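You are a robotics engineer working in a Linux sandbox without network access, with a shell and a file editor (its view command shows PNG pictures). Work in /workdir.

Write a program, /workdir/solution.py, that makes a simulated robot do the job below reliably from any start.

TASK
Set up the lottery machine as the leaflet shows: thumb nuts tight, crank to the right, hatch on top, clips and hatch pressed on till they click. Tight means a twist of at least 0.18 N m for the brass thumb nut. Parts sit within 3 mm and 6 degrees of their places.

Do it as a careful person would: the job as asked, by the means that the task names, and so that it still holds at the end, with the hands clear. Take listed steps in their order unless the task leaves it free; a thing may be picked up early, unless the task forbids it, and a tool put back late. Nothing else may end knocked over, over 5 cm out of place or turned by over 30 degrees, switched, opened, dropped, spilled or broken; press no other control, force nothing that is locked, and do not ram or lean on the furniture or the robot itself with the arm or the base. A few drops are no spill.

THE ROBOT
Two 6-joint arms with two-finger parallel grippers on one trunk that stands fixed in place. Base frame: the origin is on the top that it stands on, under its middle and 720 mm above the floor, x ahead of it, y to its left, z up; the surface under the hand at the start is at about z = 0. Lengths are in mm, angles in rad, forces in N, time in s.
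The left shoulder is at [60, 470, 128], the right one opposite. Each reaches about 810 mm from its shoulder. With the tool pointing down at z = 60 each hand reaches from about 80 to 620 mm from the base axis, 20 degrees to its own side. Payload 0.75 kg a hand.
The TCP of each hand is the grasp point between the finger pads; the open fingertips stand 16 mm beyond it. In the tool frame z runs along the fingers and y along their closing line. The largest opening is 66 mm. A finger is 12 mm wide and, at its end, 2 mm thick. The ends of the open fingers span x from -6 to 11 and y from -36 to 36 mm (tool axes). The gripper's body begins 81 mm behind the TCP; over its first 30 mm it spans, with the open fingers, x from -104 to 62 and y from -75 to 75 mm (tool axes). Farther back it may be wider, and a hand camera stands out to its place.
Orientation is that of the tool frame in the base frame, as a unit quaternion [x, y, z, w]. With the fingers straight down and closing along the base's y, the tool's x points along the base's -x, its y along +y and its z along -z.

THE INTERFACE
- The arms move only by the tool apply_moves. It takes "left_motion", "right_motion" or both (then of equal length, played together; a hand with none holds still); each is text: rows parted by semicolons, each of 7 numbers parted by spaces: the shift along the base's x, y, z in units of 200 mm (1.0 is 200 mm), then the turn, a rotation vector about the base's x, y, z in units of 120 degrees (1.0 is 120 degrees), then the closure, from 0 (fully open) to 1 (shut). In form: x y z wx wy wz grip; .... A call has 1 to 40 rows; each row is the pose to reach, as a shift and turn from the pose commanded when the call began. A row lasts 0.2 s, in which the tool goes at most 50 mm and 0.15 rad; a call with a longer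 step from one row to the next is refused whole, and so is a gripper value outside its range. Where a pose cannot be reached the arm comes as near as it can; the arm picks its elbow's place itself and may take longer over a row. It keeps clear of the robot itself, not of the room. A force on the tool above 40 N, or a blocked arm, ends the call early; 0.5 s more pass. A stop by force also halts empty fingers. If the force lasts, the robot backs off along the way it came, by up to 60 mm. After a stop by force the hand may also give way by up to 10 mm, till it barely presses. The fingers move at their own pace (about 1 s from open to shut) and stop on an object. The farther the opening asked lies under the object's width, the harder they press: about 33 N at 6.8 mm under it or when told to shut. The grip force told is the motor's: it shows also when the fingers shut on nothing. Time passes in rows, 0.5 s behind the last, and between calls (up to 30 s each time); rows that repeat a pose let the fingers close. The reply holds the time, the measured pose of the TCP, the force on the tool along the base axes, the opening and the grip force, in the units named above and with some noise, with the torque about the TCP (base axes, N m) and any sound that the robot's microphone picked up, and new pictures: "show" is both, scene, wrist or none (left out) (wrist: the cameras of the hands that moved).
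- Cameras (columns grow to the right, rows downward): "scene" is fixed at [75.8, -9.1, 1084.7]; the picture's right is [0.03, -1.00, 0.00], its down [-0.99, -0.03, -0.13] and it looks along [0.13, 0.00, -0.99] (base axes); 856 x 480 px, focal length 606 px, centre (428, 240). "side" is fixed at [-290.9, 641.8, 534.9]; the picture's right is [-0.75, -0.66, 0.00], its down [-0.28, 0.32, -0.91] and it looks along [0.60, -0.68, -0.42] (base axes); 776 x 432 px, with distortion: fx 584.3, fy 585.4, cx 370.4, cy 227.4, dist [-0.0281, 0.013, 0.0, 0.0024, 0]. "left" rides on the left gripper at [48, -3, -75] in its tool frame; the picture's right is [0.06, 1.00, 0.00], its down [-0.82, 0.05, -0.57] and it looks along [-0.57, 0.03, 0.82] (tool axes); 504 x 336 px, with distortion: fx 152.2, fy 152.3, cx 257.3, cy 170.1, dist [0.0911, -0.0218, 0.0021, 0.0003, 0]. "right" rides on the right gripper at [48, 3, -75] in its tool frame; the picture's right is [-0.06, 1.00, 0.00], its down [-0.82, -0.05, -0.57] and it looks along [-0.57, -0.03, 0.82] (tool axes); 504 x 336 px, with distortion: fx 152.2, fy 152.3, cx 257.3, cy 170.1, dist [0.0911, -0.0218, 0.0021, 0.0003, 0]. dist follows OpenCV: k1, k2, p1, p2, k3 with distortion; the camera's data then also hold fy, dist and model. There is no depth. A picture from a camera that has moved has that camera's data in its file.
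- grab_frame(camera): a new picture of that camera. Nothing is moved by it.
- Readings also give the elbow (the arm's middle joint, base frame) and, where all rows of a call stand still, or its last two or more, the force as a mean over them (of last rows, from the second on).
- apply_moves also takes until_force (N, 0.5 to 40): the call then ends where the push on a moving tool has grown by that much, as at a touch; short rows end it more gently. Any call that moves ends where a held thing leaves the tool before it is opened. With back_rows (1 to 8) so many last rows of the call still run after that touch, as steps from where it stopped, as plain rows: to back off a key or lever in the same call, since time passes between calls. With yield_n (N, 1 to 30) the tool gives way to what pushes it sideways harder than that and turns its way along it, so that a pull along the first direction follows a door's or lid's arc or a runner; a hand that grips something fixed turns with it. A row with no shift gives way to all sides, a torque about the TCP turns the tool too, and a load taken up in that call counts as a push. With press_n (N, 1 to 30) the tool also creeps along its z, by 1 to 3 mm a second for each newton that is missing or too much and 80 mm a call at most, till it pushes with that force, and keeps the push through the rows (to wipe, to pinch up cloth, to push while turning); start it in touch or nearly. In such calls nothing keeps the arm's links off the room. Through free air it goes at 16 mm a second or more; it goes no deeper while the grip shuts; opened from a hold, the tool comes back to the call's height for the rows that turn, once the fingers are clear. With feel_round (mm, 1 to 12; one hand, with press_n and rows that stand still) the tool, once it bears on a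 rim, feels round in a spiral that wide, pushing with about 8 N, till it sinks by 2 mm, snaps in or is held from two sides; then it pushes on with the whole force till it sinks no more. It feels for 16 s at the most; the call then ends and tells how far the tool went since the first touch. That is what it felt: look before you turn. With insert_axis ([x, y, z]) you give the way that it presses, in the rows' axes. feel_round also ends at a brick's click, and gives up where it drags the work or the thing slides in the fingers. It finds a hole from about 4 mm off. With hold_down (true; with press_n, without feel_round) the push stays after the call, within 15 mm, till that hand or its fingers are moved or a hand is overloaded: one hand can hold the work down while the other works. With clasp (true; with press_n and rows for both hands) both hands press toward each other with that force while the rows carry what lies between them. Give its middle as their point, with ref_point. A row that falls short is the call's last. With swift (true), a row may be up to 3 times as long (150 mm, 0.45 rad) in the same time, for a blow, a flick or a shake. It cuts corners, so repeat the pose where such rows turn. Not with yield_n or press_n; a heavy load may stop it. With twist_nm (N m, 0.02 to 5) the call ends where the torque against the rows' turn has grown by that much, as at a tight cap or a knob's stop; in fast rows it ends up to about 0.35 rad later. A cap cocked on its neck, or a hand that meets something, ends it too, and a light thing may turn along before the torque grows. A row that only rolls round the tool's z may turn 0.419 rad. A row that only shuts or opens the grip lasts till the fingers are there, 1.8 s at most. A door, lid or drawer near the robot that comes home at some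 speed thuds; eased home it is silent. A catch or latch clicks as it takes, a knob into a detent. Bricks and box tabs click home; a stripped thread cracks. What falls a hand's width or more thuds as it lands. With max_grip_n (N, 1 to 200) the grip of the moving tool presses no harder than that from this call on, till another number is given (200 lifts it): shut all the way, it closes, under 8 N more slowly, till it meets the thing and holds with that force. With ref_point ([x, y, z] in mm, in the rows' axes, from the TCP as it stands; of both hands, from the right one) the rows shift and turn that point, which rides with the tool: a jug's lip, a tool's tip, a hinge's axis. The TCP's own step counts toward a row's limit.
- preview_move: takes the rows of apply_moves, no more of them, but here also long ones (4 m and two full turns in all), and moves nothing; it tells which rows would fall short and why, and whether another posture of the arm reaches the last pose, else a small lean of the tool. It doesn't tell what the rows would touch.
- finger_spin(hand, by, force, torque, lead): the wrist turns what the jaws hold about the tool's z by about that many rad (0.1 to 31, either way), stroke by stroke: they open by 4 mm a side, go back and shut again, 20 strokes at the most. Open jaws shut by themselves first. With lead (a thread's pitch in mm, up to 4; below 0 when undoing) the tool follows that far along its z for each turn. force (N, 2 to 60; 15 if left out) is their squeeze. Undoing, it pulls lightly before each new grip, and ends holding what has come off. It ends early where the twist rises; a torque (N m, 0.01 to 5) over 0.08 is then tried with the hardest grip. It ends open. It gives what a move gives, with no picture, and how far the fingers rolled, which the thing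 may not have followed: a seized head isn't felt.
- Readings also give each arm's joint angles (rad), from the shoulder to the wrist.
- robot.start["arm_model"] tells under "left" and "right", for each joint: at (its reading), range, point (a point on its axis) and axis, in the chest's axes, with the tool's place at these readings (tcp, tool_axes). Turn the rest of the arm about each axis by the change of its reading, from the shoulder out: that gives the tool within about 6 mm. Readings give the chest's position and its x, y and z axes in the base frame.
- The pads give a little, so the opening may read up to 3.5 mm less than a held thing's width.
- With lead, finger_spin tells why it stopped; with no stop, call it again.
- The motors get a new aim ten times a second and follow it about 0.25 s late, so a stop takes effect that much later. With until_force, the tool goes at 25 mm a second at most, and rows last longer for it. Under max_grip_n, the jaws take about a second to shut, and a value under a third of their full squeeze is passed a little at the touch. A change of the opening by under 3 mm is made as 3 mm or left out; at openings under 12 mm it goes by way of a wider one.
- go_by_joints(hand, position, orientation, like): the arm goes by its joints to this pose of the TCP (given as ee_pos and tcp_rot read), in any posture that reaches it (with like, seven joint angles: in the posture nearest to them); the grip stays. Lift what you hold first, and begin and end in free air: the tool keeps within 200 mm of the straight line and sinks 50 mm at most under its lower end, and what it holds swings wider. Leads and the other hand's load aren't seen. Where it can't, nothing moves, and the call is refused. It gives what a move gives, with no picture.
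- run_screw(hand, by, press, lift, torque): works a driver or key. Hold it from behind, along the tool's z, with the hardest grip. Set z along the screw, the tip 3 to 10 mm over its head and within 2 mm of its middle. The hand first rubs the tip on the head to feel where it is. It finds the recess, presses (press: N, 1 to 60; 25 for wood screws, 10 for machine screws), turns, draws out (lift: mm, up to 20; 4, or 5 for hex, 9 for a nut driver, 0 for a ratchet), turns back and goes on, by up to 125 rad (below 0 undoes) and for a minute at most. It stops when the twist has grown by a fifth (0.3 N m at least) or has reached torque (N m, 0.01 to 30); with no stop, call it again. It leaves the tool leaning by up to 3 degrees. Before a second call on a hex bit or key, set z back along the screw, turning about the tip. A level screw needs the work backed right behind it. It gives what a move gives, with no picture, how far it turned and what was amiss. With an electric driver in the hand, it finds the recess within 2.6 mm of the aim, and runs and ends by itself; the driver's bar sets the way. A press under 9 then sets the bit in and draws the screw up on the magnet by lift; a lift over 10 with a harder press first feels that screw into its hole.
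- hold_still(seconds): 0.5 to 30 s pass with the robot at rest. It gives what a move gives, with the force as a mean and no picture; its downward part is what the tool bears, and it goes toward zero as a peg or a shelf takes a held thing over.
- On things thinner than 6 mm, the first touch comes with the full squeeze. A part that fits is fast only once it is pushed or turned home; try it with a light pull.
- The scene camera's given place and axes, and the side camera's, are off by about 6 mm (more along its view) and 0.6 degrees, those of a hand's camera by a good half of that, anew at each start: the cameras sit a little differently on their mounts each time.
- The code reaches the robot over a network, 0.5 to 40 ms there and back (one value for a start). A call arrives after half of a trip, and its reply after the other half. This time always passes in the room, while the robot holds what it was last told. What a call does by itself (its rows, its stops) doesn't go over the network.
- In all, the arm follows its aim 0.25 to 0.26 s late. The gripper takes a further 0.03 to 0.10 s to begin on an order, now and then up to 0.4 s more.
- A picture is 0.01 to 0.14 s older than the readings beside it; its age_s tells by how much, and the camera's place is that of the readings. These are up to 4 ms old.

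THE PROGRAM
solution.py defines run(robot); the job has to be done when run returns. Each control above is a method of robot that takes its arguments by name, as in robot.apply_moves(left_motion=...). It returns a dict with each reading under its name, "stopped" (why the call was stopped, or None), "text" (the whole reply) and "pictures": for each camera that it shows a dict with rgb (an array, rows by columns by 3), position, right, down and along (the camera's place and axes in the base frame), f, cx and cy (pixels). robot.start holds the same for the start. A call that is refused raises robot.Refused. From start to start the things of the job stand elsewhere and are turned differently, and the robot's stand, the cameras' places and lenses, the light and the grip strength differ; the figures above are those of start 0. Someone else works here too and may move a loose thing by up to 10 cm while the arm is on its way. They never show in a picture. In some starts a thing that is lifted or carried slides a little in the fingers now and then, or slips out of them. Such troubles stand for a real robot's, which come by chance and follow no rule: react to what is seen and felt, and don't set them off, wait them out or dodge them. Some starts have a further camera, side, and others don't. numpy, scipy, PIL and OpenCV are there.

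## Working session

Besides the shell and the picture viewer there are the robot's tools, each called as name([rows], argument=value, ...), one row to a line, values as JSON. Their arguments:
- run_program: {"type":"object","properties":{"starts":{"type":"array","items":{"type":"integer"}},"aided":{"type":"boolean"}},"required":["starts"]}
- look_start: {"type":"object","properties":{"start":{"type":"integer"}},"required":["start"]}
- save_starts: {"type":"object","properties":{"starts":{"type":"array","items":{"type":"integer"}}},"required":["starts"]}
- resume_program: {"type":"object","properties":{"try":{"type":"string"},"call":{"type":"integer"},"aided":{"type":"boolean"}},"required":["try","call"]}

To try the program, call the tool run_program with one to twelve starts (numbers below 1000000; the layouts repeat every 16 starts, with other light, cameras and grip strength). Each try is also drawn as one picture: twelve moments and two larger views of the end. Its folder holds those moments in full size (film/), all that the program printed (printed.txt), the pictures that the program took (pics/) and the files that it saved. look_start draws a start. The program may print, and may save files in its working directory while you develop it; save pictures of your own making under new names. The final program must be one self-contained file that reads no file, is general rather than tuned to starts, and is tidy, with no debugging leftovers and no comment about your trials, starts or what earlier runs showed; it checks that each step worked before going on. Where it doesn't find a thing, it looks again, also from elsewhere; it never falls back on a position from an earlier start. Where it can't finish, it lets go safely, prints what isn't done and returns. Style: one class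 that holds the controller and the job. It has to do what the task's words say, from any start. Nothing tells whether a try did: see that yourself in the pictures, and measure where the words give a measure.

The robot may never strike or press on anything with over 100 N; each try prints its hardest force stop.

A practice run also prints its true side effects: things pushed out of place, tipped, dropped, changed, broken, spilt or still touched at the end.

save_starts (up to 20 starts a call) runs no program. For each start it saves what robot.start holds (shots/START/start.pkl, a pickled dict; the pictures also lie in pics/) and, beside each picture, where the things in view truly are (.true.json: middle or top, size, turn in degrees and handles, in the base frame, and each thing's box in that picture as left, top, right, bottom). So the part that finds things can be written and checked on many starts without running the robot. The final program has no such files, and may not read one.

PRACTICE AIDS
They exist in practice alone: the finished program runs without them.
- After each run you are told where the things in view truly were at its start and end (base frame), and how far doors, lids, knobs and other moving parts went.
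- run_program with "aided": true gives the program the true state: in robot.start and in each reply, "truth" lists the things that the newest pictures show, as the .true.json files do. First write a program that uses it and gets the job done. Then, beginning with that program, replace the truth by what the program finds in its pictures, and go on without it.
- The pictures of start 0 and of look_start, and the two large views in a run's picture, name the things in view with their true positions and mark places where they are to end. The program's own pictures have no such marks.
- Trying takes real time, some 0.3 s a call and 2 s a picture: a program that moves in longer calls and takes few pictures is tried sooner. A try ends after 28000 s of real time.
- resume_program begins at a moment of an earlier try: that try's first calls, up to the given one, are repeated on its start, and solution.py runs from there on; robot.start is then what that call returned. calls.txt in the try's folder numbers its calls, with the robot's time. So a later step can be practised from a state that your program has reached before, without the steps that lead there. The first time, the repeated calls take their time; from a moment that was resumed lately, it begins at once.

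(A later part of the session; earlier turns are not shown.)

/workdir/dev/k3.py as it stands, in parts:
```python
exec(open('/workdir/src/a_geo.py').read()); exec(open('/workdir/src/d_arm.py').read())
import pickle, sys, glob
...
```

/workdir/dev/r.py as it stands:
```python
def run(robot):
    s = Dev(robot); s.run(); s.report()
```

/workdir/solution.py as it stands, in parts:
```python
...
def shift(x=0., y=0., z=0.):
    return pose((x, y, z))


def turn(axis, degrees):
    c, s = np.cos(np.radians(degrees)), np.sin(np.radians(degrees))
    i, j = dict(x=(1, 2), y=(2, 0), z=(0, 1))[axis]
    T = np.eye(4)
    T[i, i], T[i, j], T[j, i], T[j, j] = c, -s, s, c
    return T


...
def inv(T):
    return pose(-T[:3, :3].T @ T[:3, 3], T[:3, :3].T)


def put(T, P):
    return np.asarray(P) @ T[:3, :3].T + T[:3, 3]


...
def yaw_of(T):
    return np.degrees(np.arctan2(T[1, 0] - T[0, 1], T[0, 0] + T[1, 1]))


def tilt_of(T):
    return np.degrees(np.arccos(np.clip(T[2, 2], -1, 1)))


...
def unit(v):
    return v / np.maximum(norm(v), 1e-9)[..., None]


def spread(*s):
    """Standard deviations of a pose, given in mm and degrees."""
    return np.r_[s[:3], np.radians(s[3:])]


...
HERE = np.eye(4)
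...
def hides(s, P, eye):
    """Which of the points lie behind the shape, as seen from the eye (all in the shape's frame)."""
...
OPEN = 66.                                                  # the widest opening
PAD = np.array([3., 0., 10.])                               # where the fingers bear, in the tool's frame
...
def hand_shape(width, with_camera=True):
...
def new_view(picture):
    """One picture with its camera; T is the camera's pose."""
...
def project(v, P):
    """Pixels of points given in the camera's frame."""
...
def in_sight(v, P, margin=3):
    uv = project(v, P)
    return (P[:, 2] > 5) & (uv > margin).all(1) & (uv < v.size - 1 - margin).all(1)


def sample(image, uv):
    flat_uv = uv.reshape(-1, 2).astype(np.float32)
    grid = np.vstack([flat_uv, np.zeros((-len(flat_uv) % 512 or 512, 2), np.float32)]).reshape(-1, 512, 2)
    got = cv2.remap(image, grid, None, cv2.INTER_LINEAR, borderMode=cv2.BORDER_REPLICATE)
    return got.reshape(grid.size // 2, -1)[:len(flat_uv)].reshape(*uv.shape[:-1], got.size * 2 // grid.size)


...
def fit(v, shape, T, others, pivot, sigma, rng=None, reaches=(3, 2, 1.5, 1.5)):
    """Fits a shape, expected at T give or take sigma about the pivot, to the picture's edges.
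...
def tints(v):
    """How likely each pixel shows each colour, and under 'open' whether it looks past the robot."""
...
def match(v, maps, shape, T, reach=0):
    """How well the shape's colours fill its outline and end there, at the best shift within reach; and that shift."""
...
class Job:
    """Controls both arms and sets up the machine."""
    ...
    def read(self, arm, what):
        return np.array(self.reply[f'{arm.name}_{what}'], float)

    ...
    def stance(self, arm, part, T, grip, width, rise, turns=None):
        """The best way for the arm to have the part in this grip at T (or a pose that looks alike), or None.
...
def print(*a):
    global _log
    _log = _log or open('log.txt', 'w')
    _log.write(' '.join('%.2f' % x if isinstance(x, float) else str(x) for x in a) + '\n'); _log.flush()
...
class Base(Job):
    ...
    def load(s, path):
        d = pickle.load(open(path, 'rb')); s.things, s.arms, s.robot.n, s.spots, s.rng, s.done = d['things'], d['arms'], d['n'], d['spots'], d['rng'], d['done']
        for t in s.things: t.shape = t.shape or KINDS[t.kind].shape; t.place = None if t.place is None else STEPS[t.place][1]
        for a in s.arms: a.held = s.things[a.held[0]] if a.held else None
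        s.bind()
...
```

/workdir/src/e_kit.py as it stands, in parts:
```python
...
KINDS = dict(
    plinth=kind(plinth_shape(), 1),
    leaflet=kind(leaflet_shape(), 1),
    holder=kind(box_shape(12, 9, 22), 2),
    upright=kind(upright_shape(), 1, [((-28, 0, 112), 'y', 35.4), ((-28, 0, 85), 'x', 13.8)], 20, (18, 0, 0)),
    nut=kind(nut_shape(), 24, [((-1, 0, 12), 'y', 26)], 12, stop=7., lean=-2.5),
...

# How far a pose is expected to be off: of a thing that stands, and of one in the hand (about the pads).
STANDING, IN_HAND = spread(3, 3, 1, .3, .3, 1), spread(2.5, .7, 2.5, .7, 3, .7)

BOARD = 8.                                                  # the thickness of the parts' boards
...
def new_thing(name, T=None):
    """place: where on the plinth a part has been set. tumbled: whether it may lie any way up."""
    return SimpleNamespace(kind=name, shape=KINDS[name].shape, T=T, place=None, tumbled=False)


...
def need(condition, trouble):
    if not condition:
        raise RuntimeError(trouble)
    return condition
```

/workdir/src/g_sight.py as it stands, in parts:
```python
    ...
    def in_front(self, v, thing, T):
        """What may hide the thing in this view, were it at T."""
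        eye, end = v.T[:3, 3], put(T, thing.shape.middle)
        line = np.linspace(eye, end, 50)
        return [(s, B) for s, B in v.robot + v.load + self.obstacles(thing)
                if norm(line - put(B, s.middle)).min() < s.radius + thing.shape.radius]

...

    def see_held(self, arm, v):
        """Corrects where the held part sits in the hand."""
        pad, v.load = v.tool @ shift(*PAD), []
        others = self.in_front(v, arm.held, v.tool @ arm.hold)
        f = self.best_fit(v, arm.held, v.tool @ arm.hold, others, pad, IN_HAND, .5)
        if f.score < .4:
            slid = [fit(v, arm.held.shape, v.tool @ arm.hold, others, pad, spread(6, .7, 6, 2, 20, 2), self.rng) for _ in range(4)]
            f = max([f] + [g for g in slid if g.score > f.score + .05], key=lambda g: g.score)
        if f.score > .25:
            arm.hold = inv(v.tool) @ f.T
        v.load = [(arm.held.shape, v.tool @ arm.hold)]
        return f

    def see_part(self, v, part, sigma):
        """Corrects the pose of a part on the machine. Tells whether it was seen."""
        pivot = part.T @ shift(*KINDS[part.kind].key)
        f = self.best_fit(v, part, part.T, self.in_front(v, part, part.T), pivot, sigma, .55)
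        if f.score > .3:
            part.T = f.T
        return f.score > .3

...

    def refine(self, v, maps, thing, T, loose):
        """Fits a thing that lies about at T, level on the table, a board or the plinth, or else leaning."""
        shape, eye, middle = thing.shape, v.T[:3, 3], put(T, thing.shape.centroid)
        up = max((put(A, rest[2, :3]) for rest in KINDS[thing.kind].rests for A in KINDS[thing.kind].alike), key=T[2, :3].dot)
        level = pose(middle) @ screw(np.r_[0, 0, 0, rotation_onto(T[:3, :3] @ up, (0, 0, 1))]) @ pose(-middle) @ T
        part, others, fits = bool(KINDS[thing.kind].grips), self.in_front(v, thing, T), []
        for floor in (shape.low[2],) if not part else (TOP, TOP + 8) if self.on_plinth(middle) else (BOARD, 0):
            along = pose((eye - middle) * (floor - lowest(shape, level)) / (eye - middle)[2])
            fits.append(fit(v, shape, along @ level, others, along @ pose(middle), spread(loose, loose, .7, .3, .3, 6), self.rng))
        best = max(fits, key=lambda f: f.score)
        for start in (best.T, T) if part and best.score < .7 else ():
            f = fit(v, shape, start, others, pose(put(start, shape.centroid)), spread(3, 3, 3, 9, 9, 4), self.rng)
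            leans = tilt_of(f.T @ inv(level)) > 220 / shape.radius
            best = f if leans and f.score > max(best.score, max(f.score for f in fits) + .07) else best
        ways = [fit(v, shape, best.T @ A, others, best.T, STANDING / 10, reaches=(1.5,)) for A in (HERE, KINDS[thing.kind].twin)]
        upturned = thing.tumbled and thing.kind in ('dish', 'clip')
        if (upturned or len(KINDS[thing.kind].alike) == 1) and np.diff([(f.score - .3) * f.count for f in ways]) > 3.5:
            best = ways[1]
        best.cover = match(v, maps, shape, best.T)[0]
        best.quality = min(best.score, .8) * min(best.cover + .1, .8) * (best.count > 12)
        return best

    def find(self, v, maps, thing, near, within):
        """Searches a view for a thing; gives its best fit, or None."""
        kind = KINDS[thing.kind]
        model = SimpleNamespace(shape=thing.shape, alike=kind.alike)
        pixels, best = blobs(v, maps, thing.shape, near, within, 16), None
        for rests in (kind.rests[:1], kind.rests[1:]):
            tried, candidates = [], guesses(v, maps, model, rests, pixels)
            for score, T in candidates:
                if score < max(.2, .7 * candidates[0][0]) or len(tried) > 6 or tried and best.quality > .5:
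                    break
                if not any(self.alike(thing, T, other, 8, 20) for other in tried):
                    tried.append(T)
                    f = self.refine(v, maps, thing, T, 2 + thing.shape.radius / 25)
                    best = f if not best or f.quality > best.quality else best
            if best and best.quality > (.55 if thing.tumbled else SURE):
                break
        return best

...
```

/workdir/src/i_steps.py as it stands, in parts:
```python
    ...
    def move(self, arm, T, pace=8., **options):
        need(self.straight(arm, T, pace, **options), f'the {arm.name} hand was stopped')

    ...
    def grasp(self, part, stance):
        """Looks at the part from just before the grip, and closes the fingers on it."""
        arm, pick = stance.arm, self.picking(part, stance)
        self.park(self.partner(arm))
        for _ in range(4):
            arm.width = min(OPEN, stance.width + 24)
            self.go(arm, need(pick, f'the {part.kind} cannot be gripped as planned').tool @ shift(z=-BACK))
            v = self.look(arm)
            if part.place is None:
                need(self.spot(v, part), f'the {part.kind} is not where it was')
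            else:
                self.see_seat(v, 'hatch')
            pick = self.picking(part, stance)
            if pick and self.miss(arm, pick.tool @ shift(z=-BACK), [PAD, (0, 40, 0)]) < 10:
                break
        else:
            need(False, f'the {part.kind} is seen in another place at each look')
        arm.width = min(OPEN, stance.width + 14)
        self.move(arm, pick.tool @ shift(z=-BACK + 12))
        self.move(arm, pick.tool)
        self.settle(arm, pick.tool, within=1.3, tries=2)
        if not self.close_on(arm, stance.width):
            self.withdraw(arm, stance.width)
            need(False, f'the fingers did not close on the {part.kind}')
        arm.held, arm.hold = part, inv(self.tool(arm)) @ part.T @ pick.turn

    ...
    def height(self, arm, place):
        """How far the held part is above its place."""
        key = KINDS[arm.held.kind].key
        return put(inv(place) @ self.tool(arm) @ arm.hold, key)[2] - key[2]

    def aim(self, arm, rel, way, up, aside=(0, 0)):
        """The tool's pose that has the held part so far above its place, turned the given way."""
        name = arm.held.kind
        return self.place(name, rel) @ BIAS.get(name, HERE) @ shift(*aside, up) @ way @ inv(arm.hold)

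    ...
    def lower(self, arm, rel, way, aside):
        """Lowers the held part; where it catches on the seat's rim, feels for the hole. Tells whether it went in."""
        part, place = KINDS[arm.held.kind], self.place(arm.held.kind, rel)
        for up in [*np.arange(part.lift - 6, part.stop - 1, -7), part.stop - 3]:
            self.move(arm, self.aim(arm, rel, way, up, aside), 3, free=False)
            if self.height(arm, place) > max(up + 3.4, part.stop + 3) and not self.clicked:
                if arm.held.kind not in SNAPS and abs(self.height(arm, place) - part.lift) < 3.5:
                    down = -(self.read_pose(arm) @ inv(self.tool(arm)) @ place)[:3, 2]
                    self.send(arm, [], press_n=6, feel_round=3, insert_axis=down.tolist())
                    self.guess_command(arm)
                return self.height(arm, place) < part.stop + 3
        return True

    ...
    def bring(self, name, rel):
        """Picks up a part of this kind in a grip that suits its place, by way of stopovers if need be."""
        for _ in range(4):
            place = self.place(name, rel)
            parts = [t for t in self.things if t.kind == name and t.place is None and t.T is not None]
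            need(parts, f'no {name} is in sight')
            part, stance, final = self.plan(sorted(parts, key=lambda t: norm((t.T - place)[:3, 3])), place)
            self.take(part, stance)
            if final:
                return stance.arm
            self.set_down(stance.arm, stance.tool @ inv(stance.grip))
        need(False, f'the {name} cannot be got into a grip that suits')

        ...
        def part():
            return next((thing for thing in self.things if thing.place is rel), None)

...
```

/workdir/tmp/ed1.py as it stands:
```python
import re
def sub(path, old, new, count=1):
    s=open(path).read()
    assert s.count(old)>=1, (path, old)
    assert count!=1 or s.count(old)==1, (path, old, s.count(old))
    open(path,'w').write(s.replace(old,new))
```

```bash
cd /workdir; cp solution.py tmp/old036.py; cat > tmp/e.py <<'E'
from ed1 import sub
S='/workdir/src/'
s=open(S+'g_sight.py').read()
a=s.index("    def see_held(self"); b=s.index("    def see_part(self")
s=s[:a]+'''    def see_held(self, arm, v):
        """Corrects where the held part sits in the hand. The more it has slid, the more clearly that has to show."""
        shape, pad, T, v.load = arm.held.shape, v.tool @ shift(*PAD), v.tool @ arm.hold, []
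        others = self.in_front(v, arm.held, T)
        best = still = fit(v, shape, T, others, pad, IN_HAND / 5)
        for sigma, tries, gain, good in ((IN_HAND, 0, .02, 1), (1.5 * IN_HAND, 3, .06, .5), (SLID, 4, .12, .4)):
            for rng in ([self.rng] * tries or [None]) * (best.score < good):
                f = fit(v, shape, T, others, pad, sigma, rng)
                if f.score > max(best.score, still.score + gain):
                    if not tries or match(v, tints(v), shape, f.T)[0] > match(v, tints(v), shape, best.T)[0] - .05:
                        best = f
        if best.score > .25:
            arm.hold = inv(v.tool) @ best.T
        v.load = [(shape, v.tool @ arm.hold)]
        return best

'''+s[b:]
open(S+'g_sight.py','w').write(s)
sub(S+'e_kit.py', """# How far a pose is expected to be off: of a thing that stands, and of one in the hand (about the pads).
STANDING, IN_HAND = spread(3, 3, 1, .3, .3, 1), spread(2.5, .7, 2.5, .7, 3, .7)
""", """# How far a pose is expected to be off: of a thing that stands, of one in the hand (about the pads), of one that has slid.
STANDING, IN_HAND, SLID = spread(3, 3, 1, .3, .3, 1), spread(2.5, .7, 2.5, .7, 3, .7), spread(6, .7, 6, 2, 20, 2)
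""")
sub(S+'g_sight.py', """        upturned = thing.tumbled and thing.kind in ('dish', 'clip')
        if (upturned or len(KINDS[thing.kind].alike) == 1) and np.diff([(f.score - .3) * f.count for f in ways]) > 3.5:
            best = ways[1]
""", """        turns = len(KINDS[thing.kind].alike)
        if (turns == 1 or thing.tumbled and thing.kind == 'clip') and np.diff([(f.score - .3) * f.count for f in ways]) > 3.5:
            best = ways[1]
        if thing.kind == 'dish':
            best.T = self.dish_way_up(v, best.T, others, HERE if thing.T is None else thing.T)
        if turns > 2 and tilt_of(best.T) < 45:
            best.T = best.T @ turn('z', -yaw_of(best.T))
""")
sub(S+'g_sight.py', """    def refine(self, v, maps, thing, T, loose):
""", '''    def dish_way_up(self, v, T, others, before):
        """T or its twin: the dish's hollow shows light and shade, its bottom is plain. In doubt it is as it was before."""
        eye, twin = v.T[:3, 3], KINDS['dish'].twin
        facing = max((T, T @ twin), key=lambda B: put(inv(B), eye)[2])
        grid = np.array([(x, y, 22) for x in np.linspace(-37, 37, 30) for y in np.linspace(-20, 20, 17)])
        shows = in_sight(v, put(inv(v.T) @ facing, grid))
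        for shape, B in others:
            shows &= ~hides(shape, put(inv(B) @ facing, grid), put(inv(B), eye))
        if v.from_afar or shows.mean() < .4 or unit(put(inv(facing), eye) - (0, 0, 22))[2] < .25:
            return max((T, T @ twin), key=lambda B: B[:3, 2] @ before[:3, 2])
        shade = np.log(sample(v.tone, project(v, put(inv(v.T) @ facing, grid[shows])))[:, 1] + 5)
        uneven = shade - grid[shows] @ np.linalg.lstsq(grid[shows], shade, rcond=None)[0]
        return facing if np.percentile(np.abs(uneven), 75) > .17 else facing @ twin

    def refine(self, v, maps, thing, T, loose):
''')
sub(S+'g_sight.py', """                    best = f if not best or f.quality > best.quality else best
""", """                    f.quality -= .06 * (tilt_of(f.T) > 45 and not thing.tumbled)
                    best = f if not best or f.quality > best.quality else best
""")
sub(S+'i_steps.py', """        for _ in range(4):
            arm.width = min(OPEN, stance.width + 24)
""", """        for within in (10, 12, 16, 22):
            arm.width = min(OPEN, stance.width + 24)
""")
sub(S+'i_steps.py', "[PAD, (0, 40, 0)]) < 10:", "[PAD, (0, 40, 0)]) < within:")
sub(S+'i_steps.py', """            need(parts, f'no {name} is in sight')
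""", """            parts = need([t for t in parts if t.tumbled] or parts, f'no {name} is in sight')
""")
sub(S+'i_steps.py', """        \"\"\"Picks up a part of this kind in a grip that suits its place, by way of stopovers if need be.\"\"\"
""", """        \"\"\"Picks up a part of this kind in a grip that suits its place, by way of stopovers if need be.

        One that has fallen goes first, since it may lie in the way.\"\"\"
""")
sub(S+'i_steps.py', """        for up in [*np.arange(part.lift - 6, part.stop - 1, -7), part.stop - 3]:
            self.move(arm, self.aim(arm, rel, way, up, aside), 3, free=False)
            if self.height(arm, place) > max(up + 3.4, part.stop + 3) and not self.clicked:
""", """        inside = min(part.stop + 4.2, part.lift - 2.3)
        for up in [*np.arange(part.lift - 6, part.stop - 1, -7), part.stop - 3]:
            self.move(arm, self.aim(arm, rel, way, up, aside), 3, free=False)
            if self.height(arm, place) > max(up + 3.4, inside) and not self.clicked:
""")
sub(S+'i_steps.py', "return self.height(arm, place) < part.stop + 3", "return self.height(arm, place) < inside")
E
cd tmp; python3 e.py; cd ..; ./mk dev/x4.py dev/r.py; cat > dev/h2.py <<'E'
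"""in-hand tracking, chained over the looks of each pick: spread of the key point (tool frame)"""
import sys; sys.path[:0]=['/workdir','/workdir/dev','/workdir/tmp']
import glob, importlib, collections
from builtins import print
M=importlib.import_module(sys.argv[1]); globals().update({k:v for k,v in vars(M).items() if not k.startswith('__') and k!='print'})
class R:
    start=pickle.load(open('/workdir/shots/7/start.pkl','rb')); Refused=KeyError
out=collections.defaultdict(list)
for d0 in sorted(glob.glob('/workdir/runs/036_*')):
    if d0[-2:] in ('86','95'): continue
    s=Job(R()); arm=s.arms[0]; seq=[]; kind=None
    for f in sorted(glob.glob(d0+'/v_*.pkl'))[14:]+[None]:
        d=f and pickle.load(open(f,'rb'))
        if not d or not d['held']:
            if len(seq)>2:
                K=np.array([k for k,_ in seq]); out[kind].append(np.abs(K[1:]-K[1]).max(0).tolist()+np.abs(K[1]-K[0]).tolist()+[min(q for _,q in seq)])
            seq=[]; continue
        kind=d['held'][0]
        if not seq: arm.hold=d['held'][1]
        s.things=[new_thing(k,T) for k,T in d['things'] if k not in('plinth',kind,'upright','drum')]; arm.held=new_thing(kind)
        v=new_view(d['picture']); v.T,v.tool=d['T'],d['tool']; v.robot=[(hand_shape(round(d['width']),False),v.tool)]
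        q=s.see_held(arm,v).score; seq.append((put(arm.hold,KINDS[kind].key),q))
np.set_printoptions(precision=1,suppress=True)
for k,a in out.items():
    a=np.array(a); print('%-8s'%k,len(a),'later: mean',a[:,:3].mean(0),'max',a[:,:3].max(0),' first: mean',a[:,3:6].mean(0),'max',a[:,3:6].max(0),'min score %.2f'%a[:,6].min())
E
cd tmp; (python3 ../dev/h2.py old036 > a.txt & python3 ../dev/h2.py solution > b.txt; wait); cat a.txt; echo; cat b.txt
```

```text
upright  20 later: mean [1.2 0.2 1.3] max [22.3  2.3 21.1]  first: mean [0.4 0.1 0.7] max [2.4 0.9 4.1] min score 0.44
nut      20 later: mean [0.1 0.  0.2] max [0.4 0.2 1.2]  first: mean [0.1 0.1 0.3] max [0.5 0.2 1.5] min score 0.46
dish     10 later: mean [0.4 0.1 0.3] max [1.8 0.6 1.6]  first: mean [0.3 0.1 0.3] max [1.6 0.3 0.7] min score 0.47
drum     10 later: mean [1.  0.2 0.8] max [9.1 1.4 6.8]  first: mean [0.4 0.1 0.2] max [3.1 0.3 1.1] min score 0.55
clip     21 later: mean [0.7 0.1 1.4] max [11.1  0.4 25.9]  first: mean [0.3 0.1 0.3] max [0.7 0.2 1.4] min score 0.29
hatch    10 later: mean [0.1 0.1 0.2] max [0.2 0.2 0.5]  first: mean [0.4 0.3 0.5] max [0.9 0.5 2. ] min score 0.40
sign     10 later: mean [0.2 0.2 0.7] max [0.8 0.7 3.9]  first: mean [0.5 0.3 0.5] max [3.7 0.7 1.9] min score 0.46
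bell     9 later: mean [0.4 0.2 0.2] max [3.1 0.3 0.5]  first: mean [1.2 0.2 1.7] max [ 8.5  0.3 14.3] min score 0.46
Traceback (most recent call last):
  File "/workdir/tmp/../dev/h2.py", line 22, in <module>
    q=s.see_held(arm,v).score; seq.append((put(arm.hold,KINDS[kind].key),q))
      ~~~~~~~~~~^^^^^^^
  File "/workdir/solution.py", line 1203, in see_held
    for rng in ([self.rng] * tries or [None]) * (best.score < good):
               ~~~~~~~~~~~~~~~~~~~~~~~~~~~~~~~^~~~~~~~~~~~~~~~~~~~~
TypeError: can't multiply sequence by non-int of type 'numpy.bool'
```

```bash
cd /workdir; wc -l src/*.py; cat mk; cat tmp/ed1.py; cat src/g_sight.py
```

```text
   239 src/a_geo.py
   164 src/b_shapes.py
   275 src/c_vision.py
    54 src/d_arm.py
    92 src/e_kit.py
   234 src/f_motion.py
   294 src/g_sight.py
   161 src/h_plan.py
   417 src/i_steps.py
    71 src/z_dev.py
  2001 total
#!/bin/bash
# dev build: ./mk dev/x1.py
cd /workdir; cat src/[a-y]_*.py src/z_dev.py "$@" > solution.py; python3 -c "import solution" 
import re
def sub(path, old, new, count=1):
    s=open(path).read()
    assert s.count(old)>=1, (path, old)
    assert count!=1 or s.count(old)==1, (path, old, s.count(old))
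    open(path,'w').write(s.replace(old,new))

    # ------------------------------------------------------------ looking with the hands
    def look(self, arm):
        """A picture of the hand's camera, placed by the arm's calibration."""
        self.send(arm, [], show='wrist')
        v = new_view(self.reply['pictures'][arm.name])
        v.q, v.width = self.joints(arm), float(self.read(arm, 'grip_width'))
        self.place_camera(arm, v)
        return v

    def place_camera(self, arm, v):
        v.tool = self.tool(arm, v.q)
        v.T = v.tool @ arm.mount
        v.robot = [(hand_shape(round(v.width), False), v.tool)]
        v.load = [(arm.held.shape, v.tool @ arm.hold)] if arm.held else []

    def overview(self):
        v = new_view(self.robot.grab_frame(camera='scene')['pictures']['scene'])
        v.robot, v.from_afar = FIXTURES[1:], True
        for arm in self.arms:
            q = self.joints(arm)
            v.robot += self.movers(arm, q) + [(UPPER_ARM, chain(arm.base, q)[1])]
        return v

    def in_front(self, v, thing, T):
        """What may hide the thing in this view, were it at T."""
        eye, end = v.T[:3, 3], put(T, thing.shape.middle)
        line = np.linspace(eye, end, 50)
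        return [(s, B) for s, B in v.robot + v.load + self.obstacles(thing)
                if norm(line - put(B, s.middle)).min() < s.radius + thing.shape.radius]

    def find_mount(self, arm, views):
        """Where the camera sits on the hand, from the fingers' outlines in some of its pictures."""
        v = new_view(self.reply['pictures'][arm.name])
        v.tone, v.T = np.mean([view.tone for view in views], 0), arm.mount
        fits = [fit(v, finger_outline(OPEN), HERE, [], v.T, spread(3, 3, 5, .25, .25, .25), self.rng) for _ in range(3)]
        best = max(fits, key=lambda f: f.score)
        if best.score > .4:
            arm.mount = inv(best.T) @ arm.mount
        return best.score > .4

    def viewpoints(self, arm, count):
        """Well spread postures from which the hand's camera sees the plinth."""
        others, found = self.surroundings(arm), []
        middle = put(self.plinth.T, (0, 0, TOP))
        azimuth = np.degrees(np.arctan2(*(middle - arm.base)[1::-1]))
        for _ in range(3000):
            lean, tilt, spin, ahead, far = self.rng.uniform((-80, 0, -130, 10, 110), (80, 45, 130, 70, 170))
            T = pose(middle) @ turn('z', azimuth + lean) @ turn('y', -tilt) @ turn('z', spin - lean) @ DOWN
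            q = self.reach(arm, T @ shift(-ahead, 0, -far), .15)
            if q is not None and self.room(self.links(arm, q, OPEN), others, 45) >= 45:
                found.append(q)
            if len(found) == 60:
                break
        found, chosen = np.array(found), [int(np.argmin([abs(q[3]) + abs(q[5]) for q in found]))]
        while len(chosen) < count:
            gaps = norm((found[:, None] - found[chosen]) * (3, 2, 1.5, 2, 1.5, .8))
            chosen.append(int(gaps.min(1).argmax()))
        return sorted(found[chosen], key=lambda q: q[5] * arm.side)

    def fit_plinth(self, arm, v, sigma, tries):
        """Keeps with the view the best fit of the plinth in it, as the plinth's pose in the camera's frame."""
        self.place_camera(arm, v)
        others = self.in_front(v, self.plinth, self.plinth.T)
        for rng in [self.rng] * tries or [None]:
            f = fit(v, self.plinth.shape, self.plinth.T, others, v.T, sigma, rng)
            f = fit(v, self.plinth.shape, f.T, others, f.T, spread(9, 9, 9, 3, 3, 3), reaches=(1.5, 1.5))
            if f.score > v.score:
                v.score, v.plinth = f.score, inv(v.T) @ f.T
                v.weights = np.linalg.cholesky(np.linalg.inv(np.linalg.inv(f.H + np.eye(6) * 1e-3) * .25 +
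                                                             np.diag(spread(.2, .2, .2, .06, .06, .06) ** 2))).T

    def solve_arm(self, arm, views, mount):
        """Fits the joints' zeros, the base and the mount to the views. Gives each view's misfit."""
        sigma = np.r_[np.radians([3, 1, 1, 3, 2, 2]), 20, 20, 2, spread(.4, .4, .4, .25, .25, .25)]
        read = [v.q - arm.zero for v in views]

        def misfits(x):
            zero, base, change = np.split(x * sigma, [6, 9])
            return np.array([v.weights @ unscrew(inv(chain(arm.shoulder + base, q + zero)[-1] @ mount @ screw(change)
                                                     @ v.plinth) @ self.plinth.T) for v, q in zip(views, read)])

        def cost(x):
            r = misfits(x)
            return np.r_[(r / (1 + (r ** 2).sum(1, keepdims=True) / 30) ** .4).ravel(), x]

        x = least_squares(lambda x: np.r_[misfits(x).ravel() / 5, x], np.zeros(15), loss='soft_l1', max_nfev=20).x
        x = least_squares(cost, x, max_nfev=30).x
        arm.zero, base, change = np.split(x * sigma, [6, 9])
        arm.base, arm.mount = arm.shoulder + base, mount @ screw(change)
        for v, q in zip(views, read):
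            v.q = q + arm.zero
        return norm(misfits(x))

    def calibrate(self, arm):
        """Learns how the arm truly stands to its readings, from views of the plinth."""
        views, mount = [], None
        for count in (7, 4, 4):
            for q in self.viewpoints(arm, count):
                if self.travel(arm, q, 40):
                    views.append(self.look(arm))
                    views[-1].score = -1
            if mount is None and self.find_mount(arm, views):
                mount = arm.mount
            if mount is None:
                continue
            for sigma, tries in ((spread(9, 9, 7, 3, 3, 3), 2), (spread(3, 3, 3, 1, 1, 1), 1), (spread(2, 2, 2, .5, .5, .5), 0)):
                for v in views:
                    self.fit_plinth(arm, v, sigma, tries)
                    v.distances = None
                misfits = self.solve_arm(arm, views, mount)
            if sum(m < 6 and v.score > .25 for m, v in zip(misfits, views)) >= 6:
                return True
        return False

    def best_fit(self, v, thing, T, others, pivot, sigma, good):
        """A plain fit, or where that is not good, the best of some searches."""
        best = fit(v, thing.shape, T, others, pivot, sigma)
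        for widen in (1, 1.5, 2.5):
            if best.score < good:
                f = fit(v, thing.shape, T, others, pivot, sigma * np.where(sigma > spread(2, 2, 2, .9, .9, .9), widen, 1), self.rng)
                best = f if f.score > best.score + .02 else best
        return best

    def see_machine(self, v):
        """Corrects the pose of the plinth, and with it of all that is set on it."""
        level = flat(*self.plinth.T[:2, 3], 0, yaw_of(self.plinth.T))
        f = self.best_fit(v, self.plinth, level, self.in_front(v, self.plinth, level), level, STANDING, .45)
        if f.count > 30 and f.score > .3:
            self.move_machine(f.T)
        return f

    def move_machine(self, T):
        for thing in self.things:
            if thing.place is not None:
                thing.T = T @ inv(self.plinth.T) @ thing.T
        self.plinth.T = T

    def see_held(self, arm, v):
        """Corrects where the held part sits in the hand. The more it has slid, the more clearly that has to show."""
        shape, pad, T, v.load = arm.held.shape, v.tool @ shift(*PAD), v.tool @ arm.hold, []
        others = self.in_front(v, arm.held, T)
        best = still = fit(v, shape, T, others, pad, IN_HAND / 5)
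        for sigma, tries, gain, good in ((IN_HAND, 0, .02, 1), (1.5 * IN_HAND, 3, .06, .5), (SLID, 4, .12, .4)):
            for rng in ([self.rng] * tries or [None]) * (best.score < good):
                f = fit(v, shape, T, others, pad, sigma, rng)
                if f.score > max(best.score, still.score + gain):
                    if not tries or match(v, tints(v), shape, f.T)[0] > match(v, tints(v), shape, best.T)[0] - .05:
                        best = f
        if best.score > .25:
            arm.hold = inv(v.tool) @ best.T
        v.load = [(shape, v.tool @ arm.hold)]
        return best

    def see_part(self, v, part, sigma):
        """Corrects the pose of a part on the machine. Tells whether it was seen."""
        pivot = part.T @ shift(*KINDS[part.kind].key)
        f = self.best_fit(v, part, part.T, self.in_front(v, part, part.T), pivot, sigma, .55)
        if f.score > .3:
            part.T = f.T
        return f.score > .3

    def in_slots(self):
        """The drum's pose as far as it is turned, with its axle where it has to lie."""
        axle = self.plinth.T @ self.drum.place @ shift(z=70)
        T = inv(axle) @ self.drum.T
        return axle @ turn('x', np.degrees(np.arctan2(T[2, 1], T[2, 2]))) @ shift(z=-70)

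    def see_drum(self, v):
        """Corrects how far the drum has turned in its slots. Tells whether it was seen there."""
        self.drum.T = self.in_slots()
        return self.see_part(v, self.drum, spread(1.5, 1.2, .5, 8, .3, .4))

    def see_seat(self, v, name):
        f = self.see_machine(v)
        need(self.see_drum(v) if name == 'hatch' else f.score > .3 and f.count > 30, 'the machine is not where it was')

    # ------------------------------------------------------------ finding the things
    def on_plinth(self, point):
        return self.plinth.T is not None and (np.abs(put(inv(self.plinth.T), point)[:2]) < (120, 95)).all()

    def dish_way_up(self, v, T, others, before):
        """T or its twin: the dish's hollow shows light and shade, its bottom is plain. In doubt it is as it was before."""
        eye, twin = v.T[:3, 3], KINDS['dish'].twin
        facing = max((T, T @ twin), key=lambda B: put(inv(B), eye)[2])
        grid = np.array([(x, y, 22) for x in np.linspace(-37, 37, 30) for y in np.linspace(-20, 20, 17)])
        shows = in_sight(v, put(inv(v.T) @ facing, grid))
        for shape, B in others:
            shows &= ~hides(shape, put(inv(B) @ facing, grid), put(inv(B), eye))
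        if v.from_afar or shows.mean() < .4 or unit(put(inv(facing), eye) - (0, 0, 22))[2] < .25:
            return max((T, T @ twin), key=lambda B: B[:3, 2] @ before[:3, 2])
        shade = np.log(sample(v.tone, project(v, put(inv(v.T) @ facing, grid[shows])))[:, 1] + 5)
        uneven = shade - grid[shows] @ np.linalg.lstsq(grid[shows], shade, rcond=None)[0]
        return facing if np.percentile(np.abs(uneven), 75) > .17 else facing @ twin

    def refine(self, v, maps, thing, T, loose):
        """Fits a thing that lies about at T, level on the table, a board or the plinth, or else leaning."""
        shape, eye, middle = thing.shape, v.T[:3, 3], put(T, thing.shape.centroid)
        up = max((put(A, rest[2, :3]) for rest in KINDS[thing.kind].rests for A in KINDS[thing.kind].alike), key=T[2, :3].dot)
        level = pose(middle) @ screw(np.r_[0, 0, 0, rotation_onto(T[:3, :3] @ up, (0, 0, 1))]) @ pose(-middle) @ T
        part, others, fits = bool(KINDS[thing.kind].grips), self.in_front(v, thing, T), []
        for floor in (shape.low[2],) if not part else (TOP, TOP + 8) if self.on_plinth(middle) else (BOARD, 0):
            along = pose((eye - middle) * (floor - lowest(shape, level)) / (eye - middle)[2])
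            fits.append(fit(v, shape, along @ level, others, along @ pose(middle), spread(loose, loose, .7, .3, .3, 6), self.rng))
        best = max(fits, key=lambda f: f.score)
        for start in (best.T, T) if part and best.score < .7 else ():
            f = fit(v, shape, start, others, pose(put(start, shape.centroid)), spread(3, 3, 3, 9, 9, 4), self.rng)
            leans = tilt_of(f.T @ inv(level)) > 220 / shape.radius
            best = f if leans and f.score > max(best.score, max(f.score for f in fits) + .07) else best
        ways = [fit(v, shape, best.T @ A, others, best.T, STANDING / 10, reaches=(1.5,)) for A in (HERE, KINDS[thing.kind].twin)]
        turns = len(KINDS[thing.kind].alike)
        if (turns == 1 or thing.tumbled and thing.kind == 'clip') and np.diff([(f.score - .3) * f.count for f in ways]) > 3.5:
            best = ways[1]
        if thing.kind == 'dish':
            best.T = self.dish_way_up(v, best.T, others, HERE if thing.T is None else thing.T)
        if turns > 2 and tilt_of(best.T) < 45:
            best.T = best.T @ turn('z', -yaw_of(best.T))
        best.cover = match(v, maps, shape, best.T)[0]
        best.quality = min(best.score, .8) * min(best.cover + .1, .8) * (best.count > 12)
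        return best

    def find(self, v, maps, thing, near, within):
        """Searches a view for a thing; gives its best fit, or None."""
        kind = KINDS[thing.kind]
        model = SimpleNamespace(shape=thing.shape, alike=kind.alike)
        pixels, best = blobs(v, maps, thing.shape, near, within, 16), None
        for rests in (kind.rests[:1], kind.rests[1:]):
            tried, candidates = [], guesses(v, maps, model, rests, pixels)
            for score, T in candidates:
                if score < max(.2, .7 * candidates[0][0]) or len(tried) > 6 or tried and best.quality > .5:
                    break
                if not any(self.alike(thing, T, other, 8, 20) for other in tried):
                    tried.append(T)
                    f = self.refine(v, maps, thing, T, 2 + thing.shape.radius / 25)
                    f.quality -= .06 * (tilt_of(f.T) > 45 and not thing.tumbled)
                    best = f if not best or f.quality > best.quality else best
            if best and best.quality > (.55 if thing.tumbled else SURE):
                break
        return best

    def alike(self, thing, A, B, mm, degrees):
        """Whether the thing looks about the same at these two poses."""
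        turns = KINDS[thing.kind].alike
        angle = tilt_of(inv(A) @ B) if len(turns) > 2 else np.degrees(min(norm(rotvec(inv(A) @ B @ t)) for t in turns))
        return angle < degrees and norm(put(A - B, thing.shape.centroid)) < mm

    def spot(self, v, thing, within=150, least=FOUND, slack=0):
        """Looks for a thing where it was, then round about, and notes a change of over slack mm. Gives the fit's quality."""
        maps, known = unexplained(v, self.obstacles(thing)), thing.T is not None
        best = self.refine(v, maps, thing, thing.T, 5) if known else None
        if not best or best.quality < (.55 if thing.tumbled else SURE):
            f = self.find(v, maps, thing, *((put(thing.T, thing.shape.centroid), within) if known else ((250, 0), 700)))
            best = f if f and f.quality > (max(least, best.quality + .05) if best else FOUND) else best
        if not best or best.quality < STILL_THERE:
            return 0.
        if not (known and any(self.alike(thing, thing.T, best.T @ A, slack, slack) for A in (HERE, KINDS[thing.kind].twin))):
            if thing is self.plinth:
                self.move_machine(flat(*best.T[:2, 3], 0, yaw_of(best.T)))
            else:
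                thing.T = best.T
        return best.quality

    def review(self):
        """Looks from above for whatever is missing or has been moved. Gives the things that were seen."""
        v, seen = self.overview(), []
        for thing in list(self.things):
            if thing.place is None and thing.kind in KIT and not any(thing is arm.held for arm in self.arms):
                hidden = thing.T is not None and np.mean([hides(s, put(inv(T) @ thing.T, thing.shape.skin), put(inv(T), v.T[:3, 3]))
                                                          for s, T in v.robot], 1).sum() > .25
                if not hidden and self.spot(v, thing, 300 if thing.tumbled else 150, .38, 10):
                    seen.append(thing)
        return seen

    def look_around(self, things):
        """Searches for things with the hands' cameras, from above where they were and then all over the table."""
        best = {id(thing): 0. for thing in things}
        for x, y in [thing.T[:2, 3] for thing in things if thing.T is not None] + LOOKOUTS:
            arm = self.arms[int(y < 0)]
            wanted = [thing for thing in things if best[id(thing)] < SURE]
            if not wanted:
                break
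            self.park(self.partner(arm))
            azimuth = np.degrees(np.arctan2(y - arm.base[1], x - arm.base[0]))
            postures = [self.reach(arm, flat(x, y, z, azimuth) @ shift(-back) @ DOWN, .05) for z in (220, 290) for back in (0, 60)]
            q = next((q for q in postures if q is not None and self.room(self.movers(arm, q), self.surroundings(arm), 30) >= 30), None)
            if q is not None and self.travel(arm, q, 30):
                v = self.look(arm)
                for thing in wanted:
                    best[id(thing)] = max(best[id(thing)], self.spot(v, thing, 700, max(FOUND, best[id(thing)])))
        for thing in things:
            if not best[id(thing)] and KINDS[thing.kind].grips:
                thing.T = None
        for arm in self.arms:
            self.park(arm)
```

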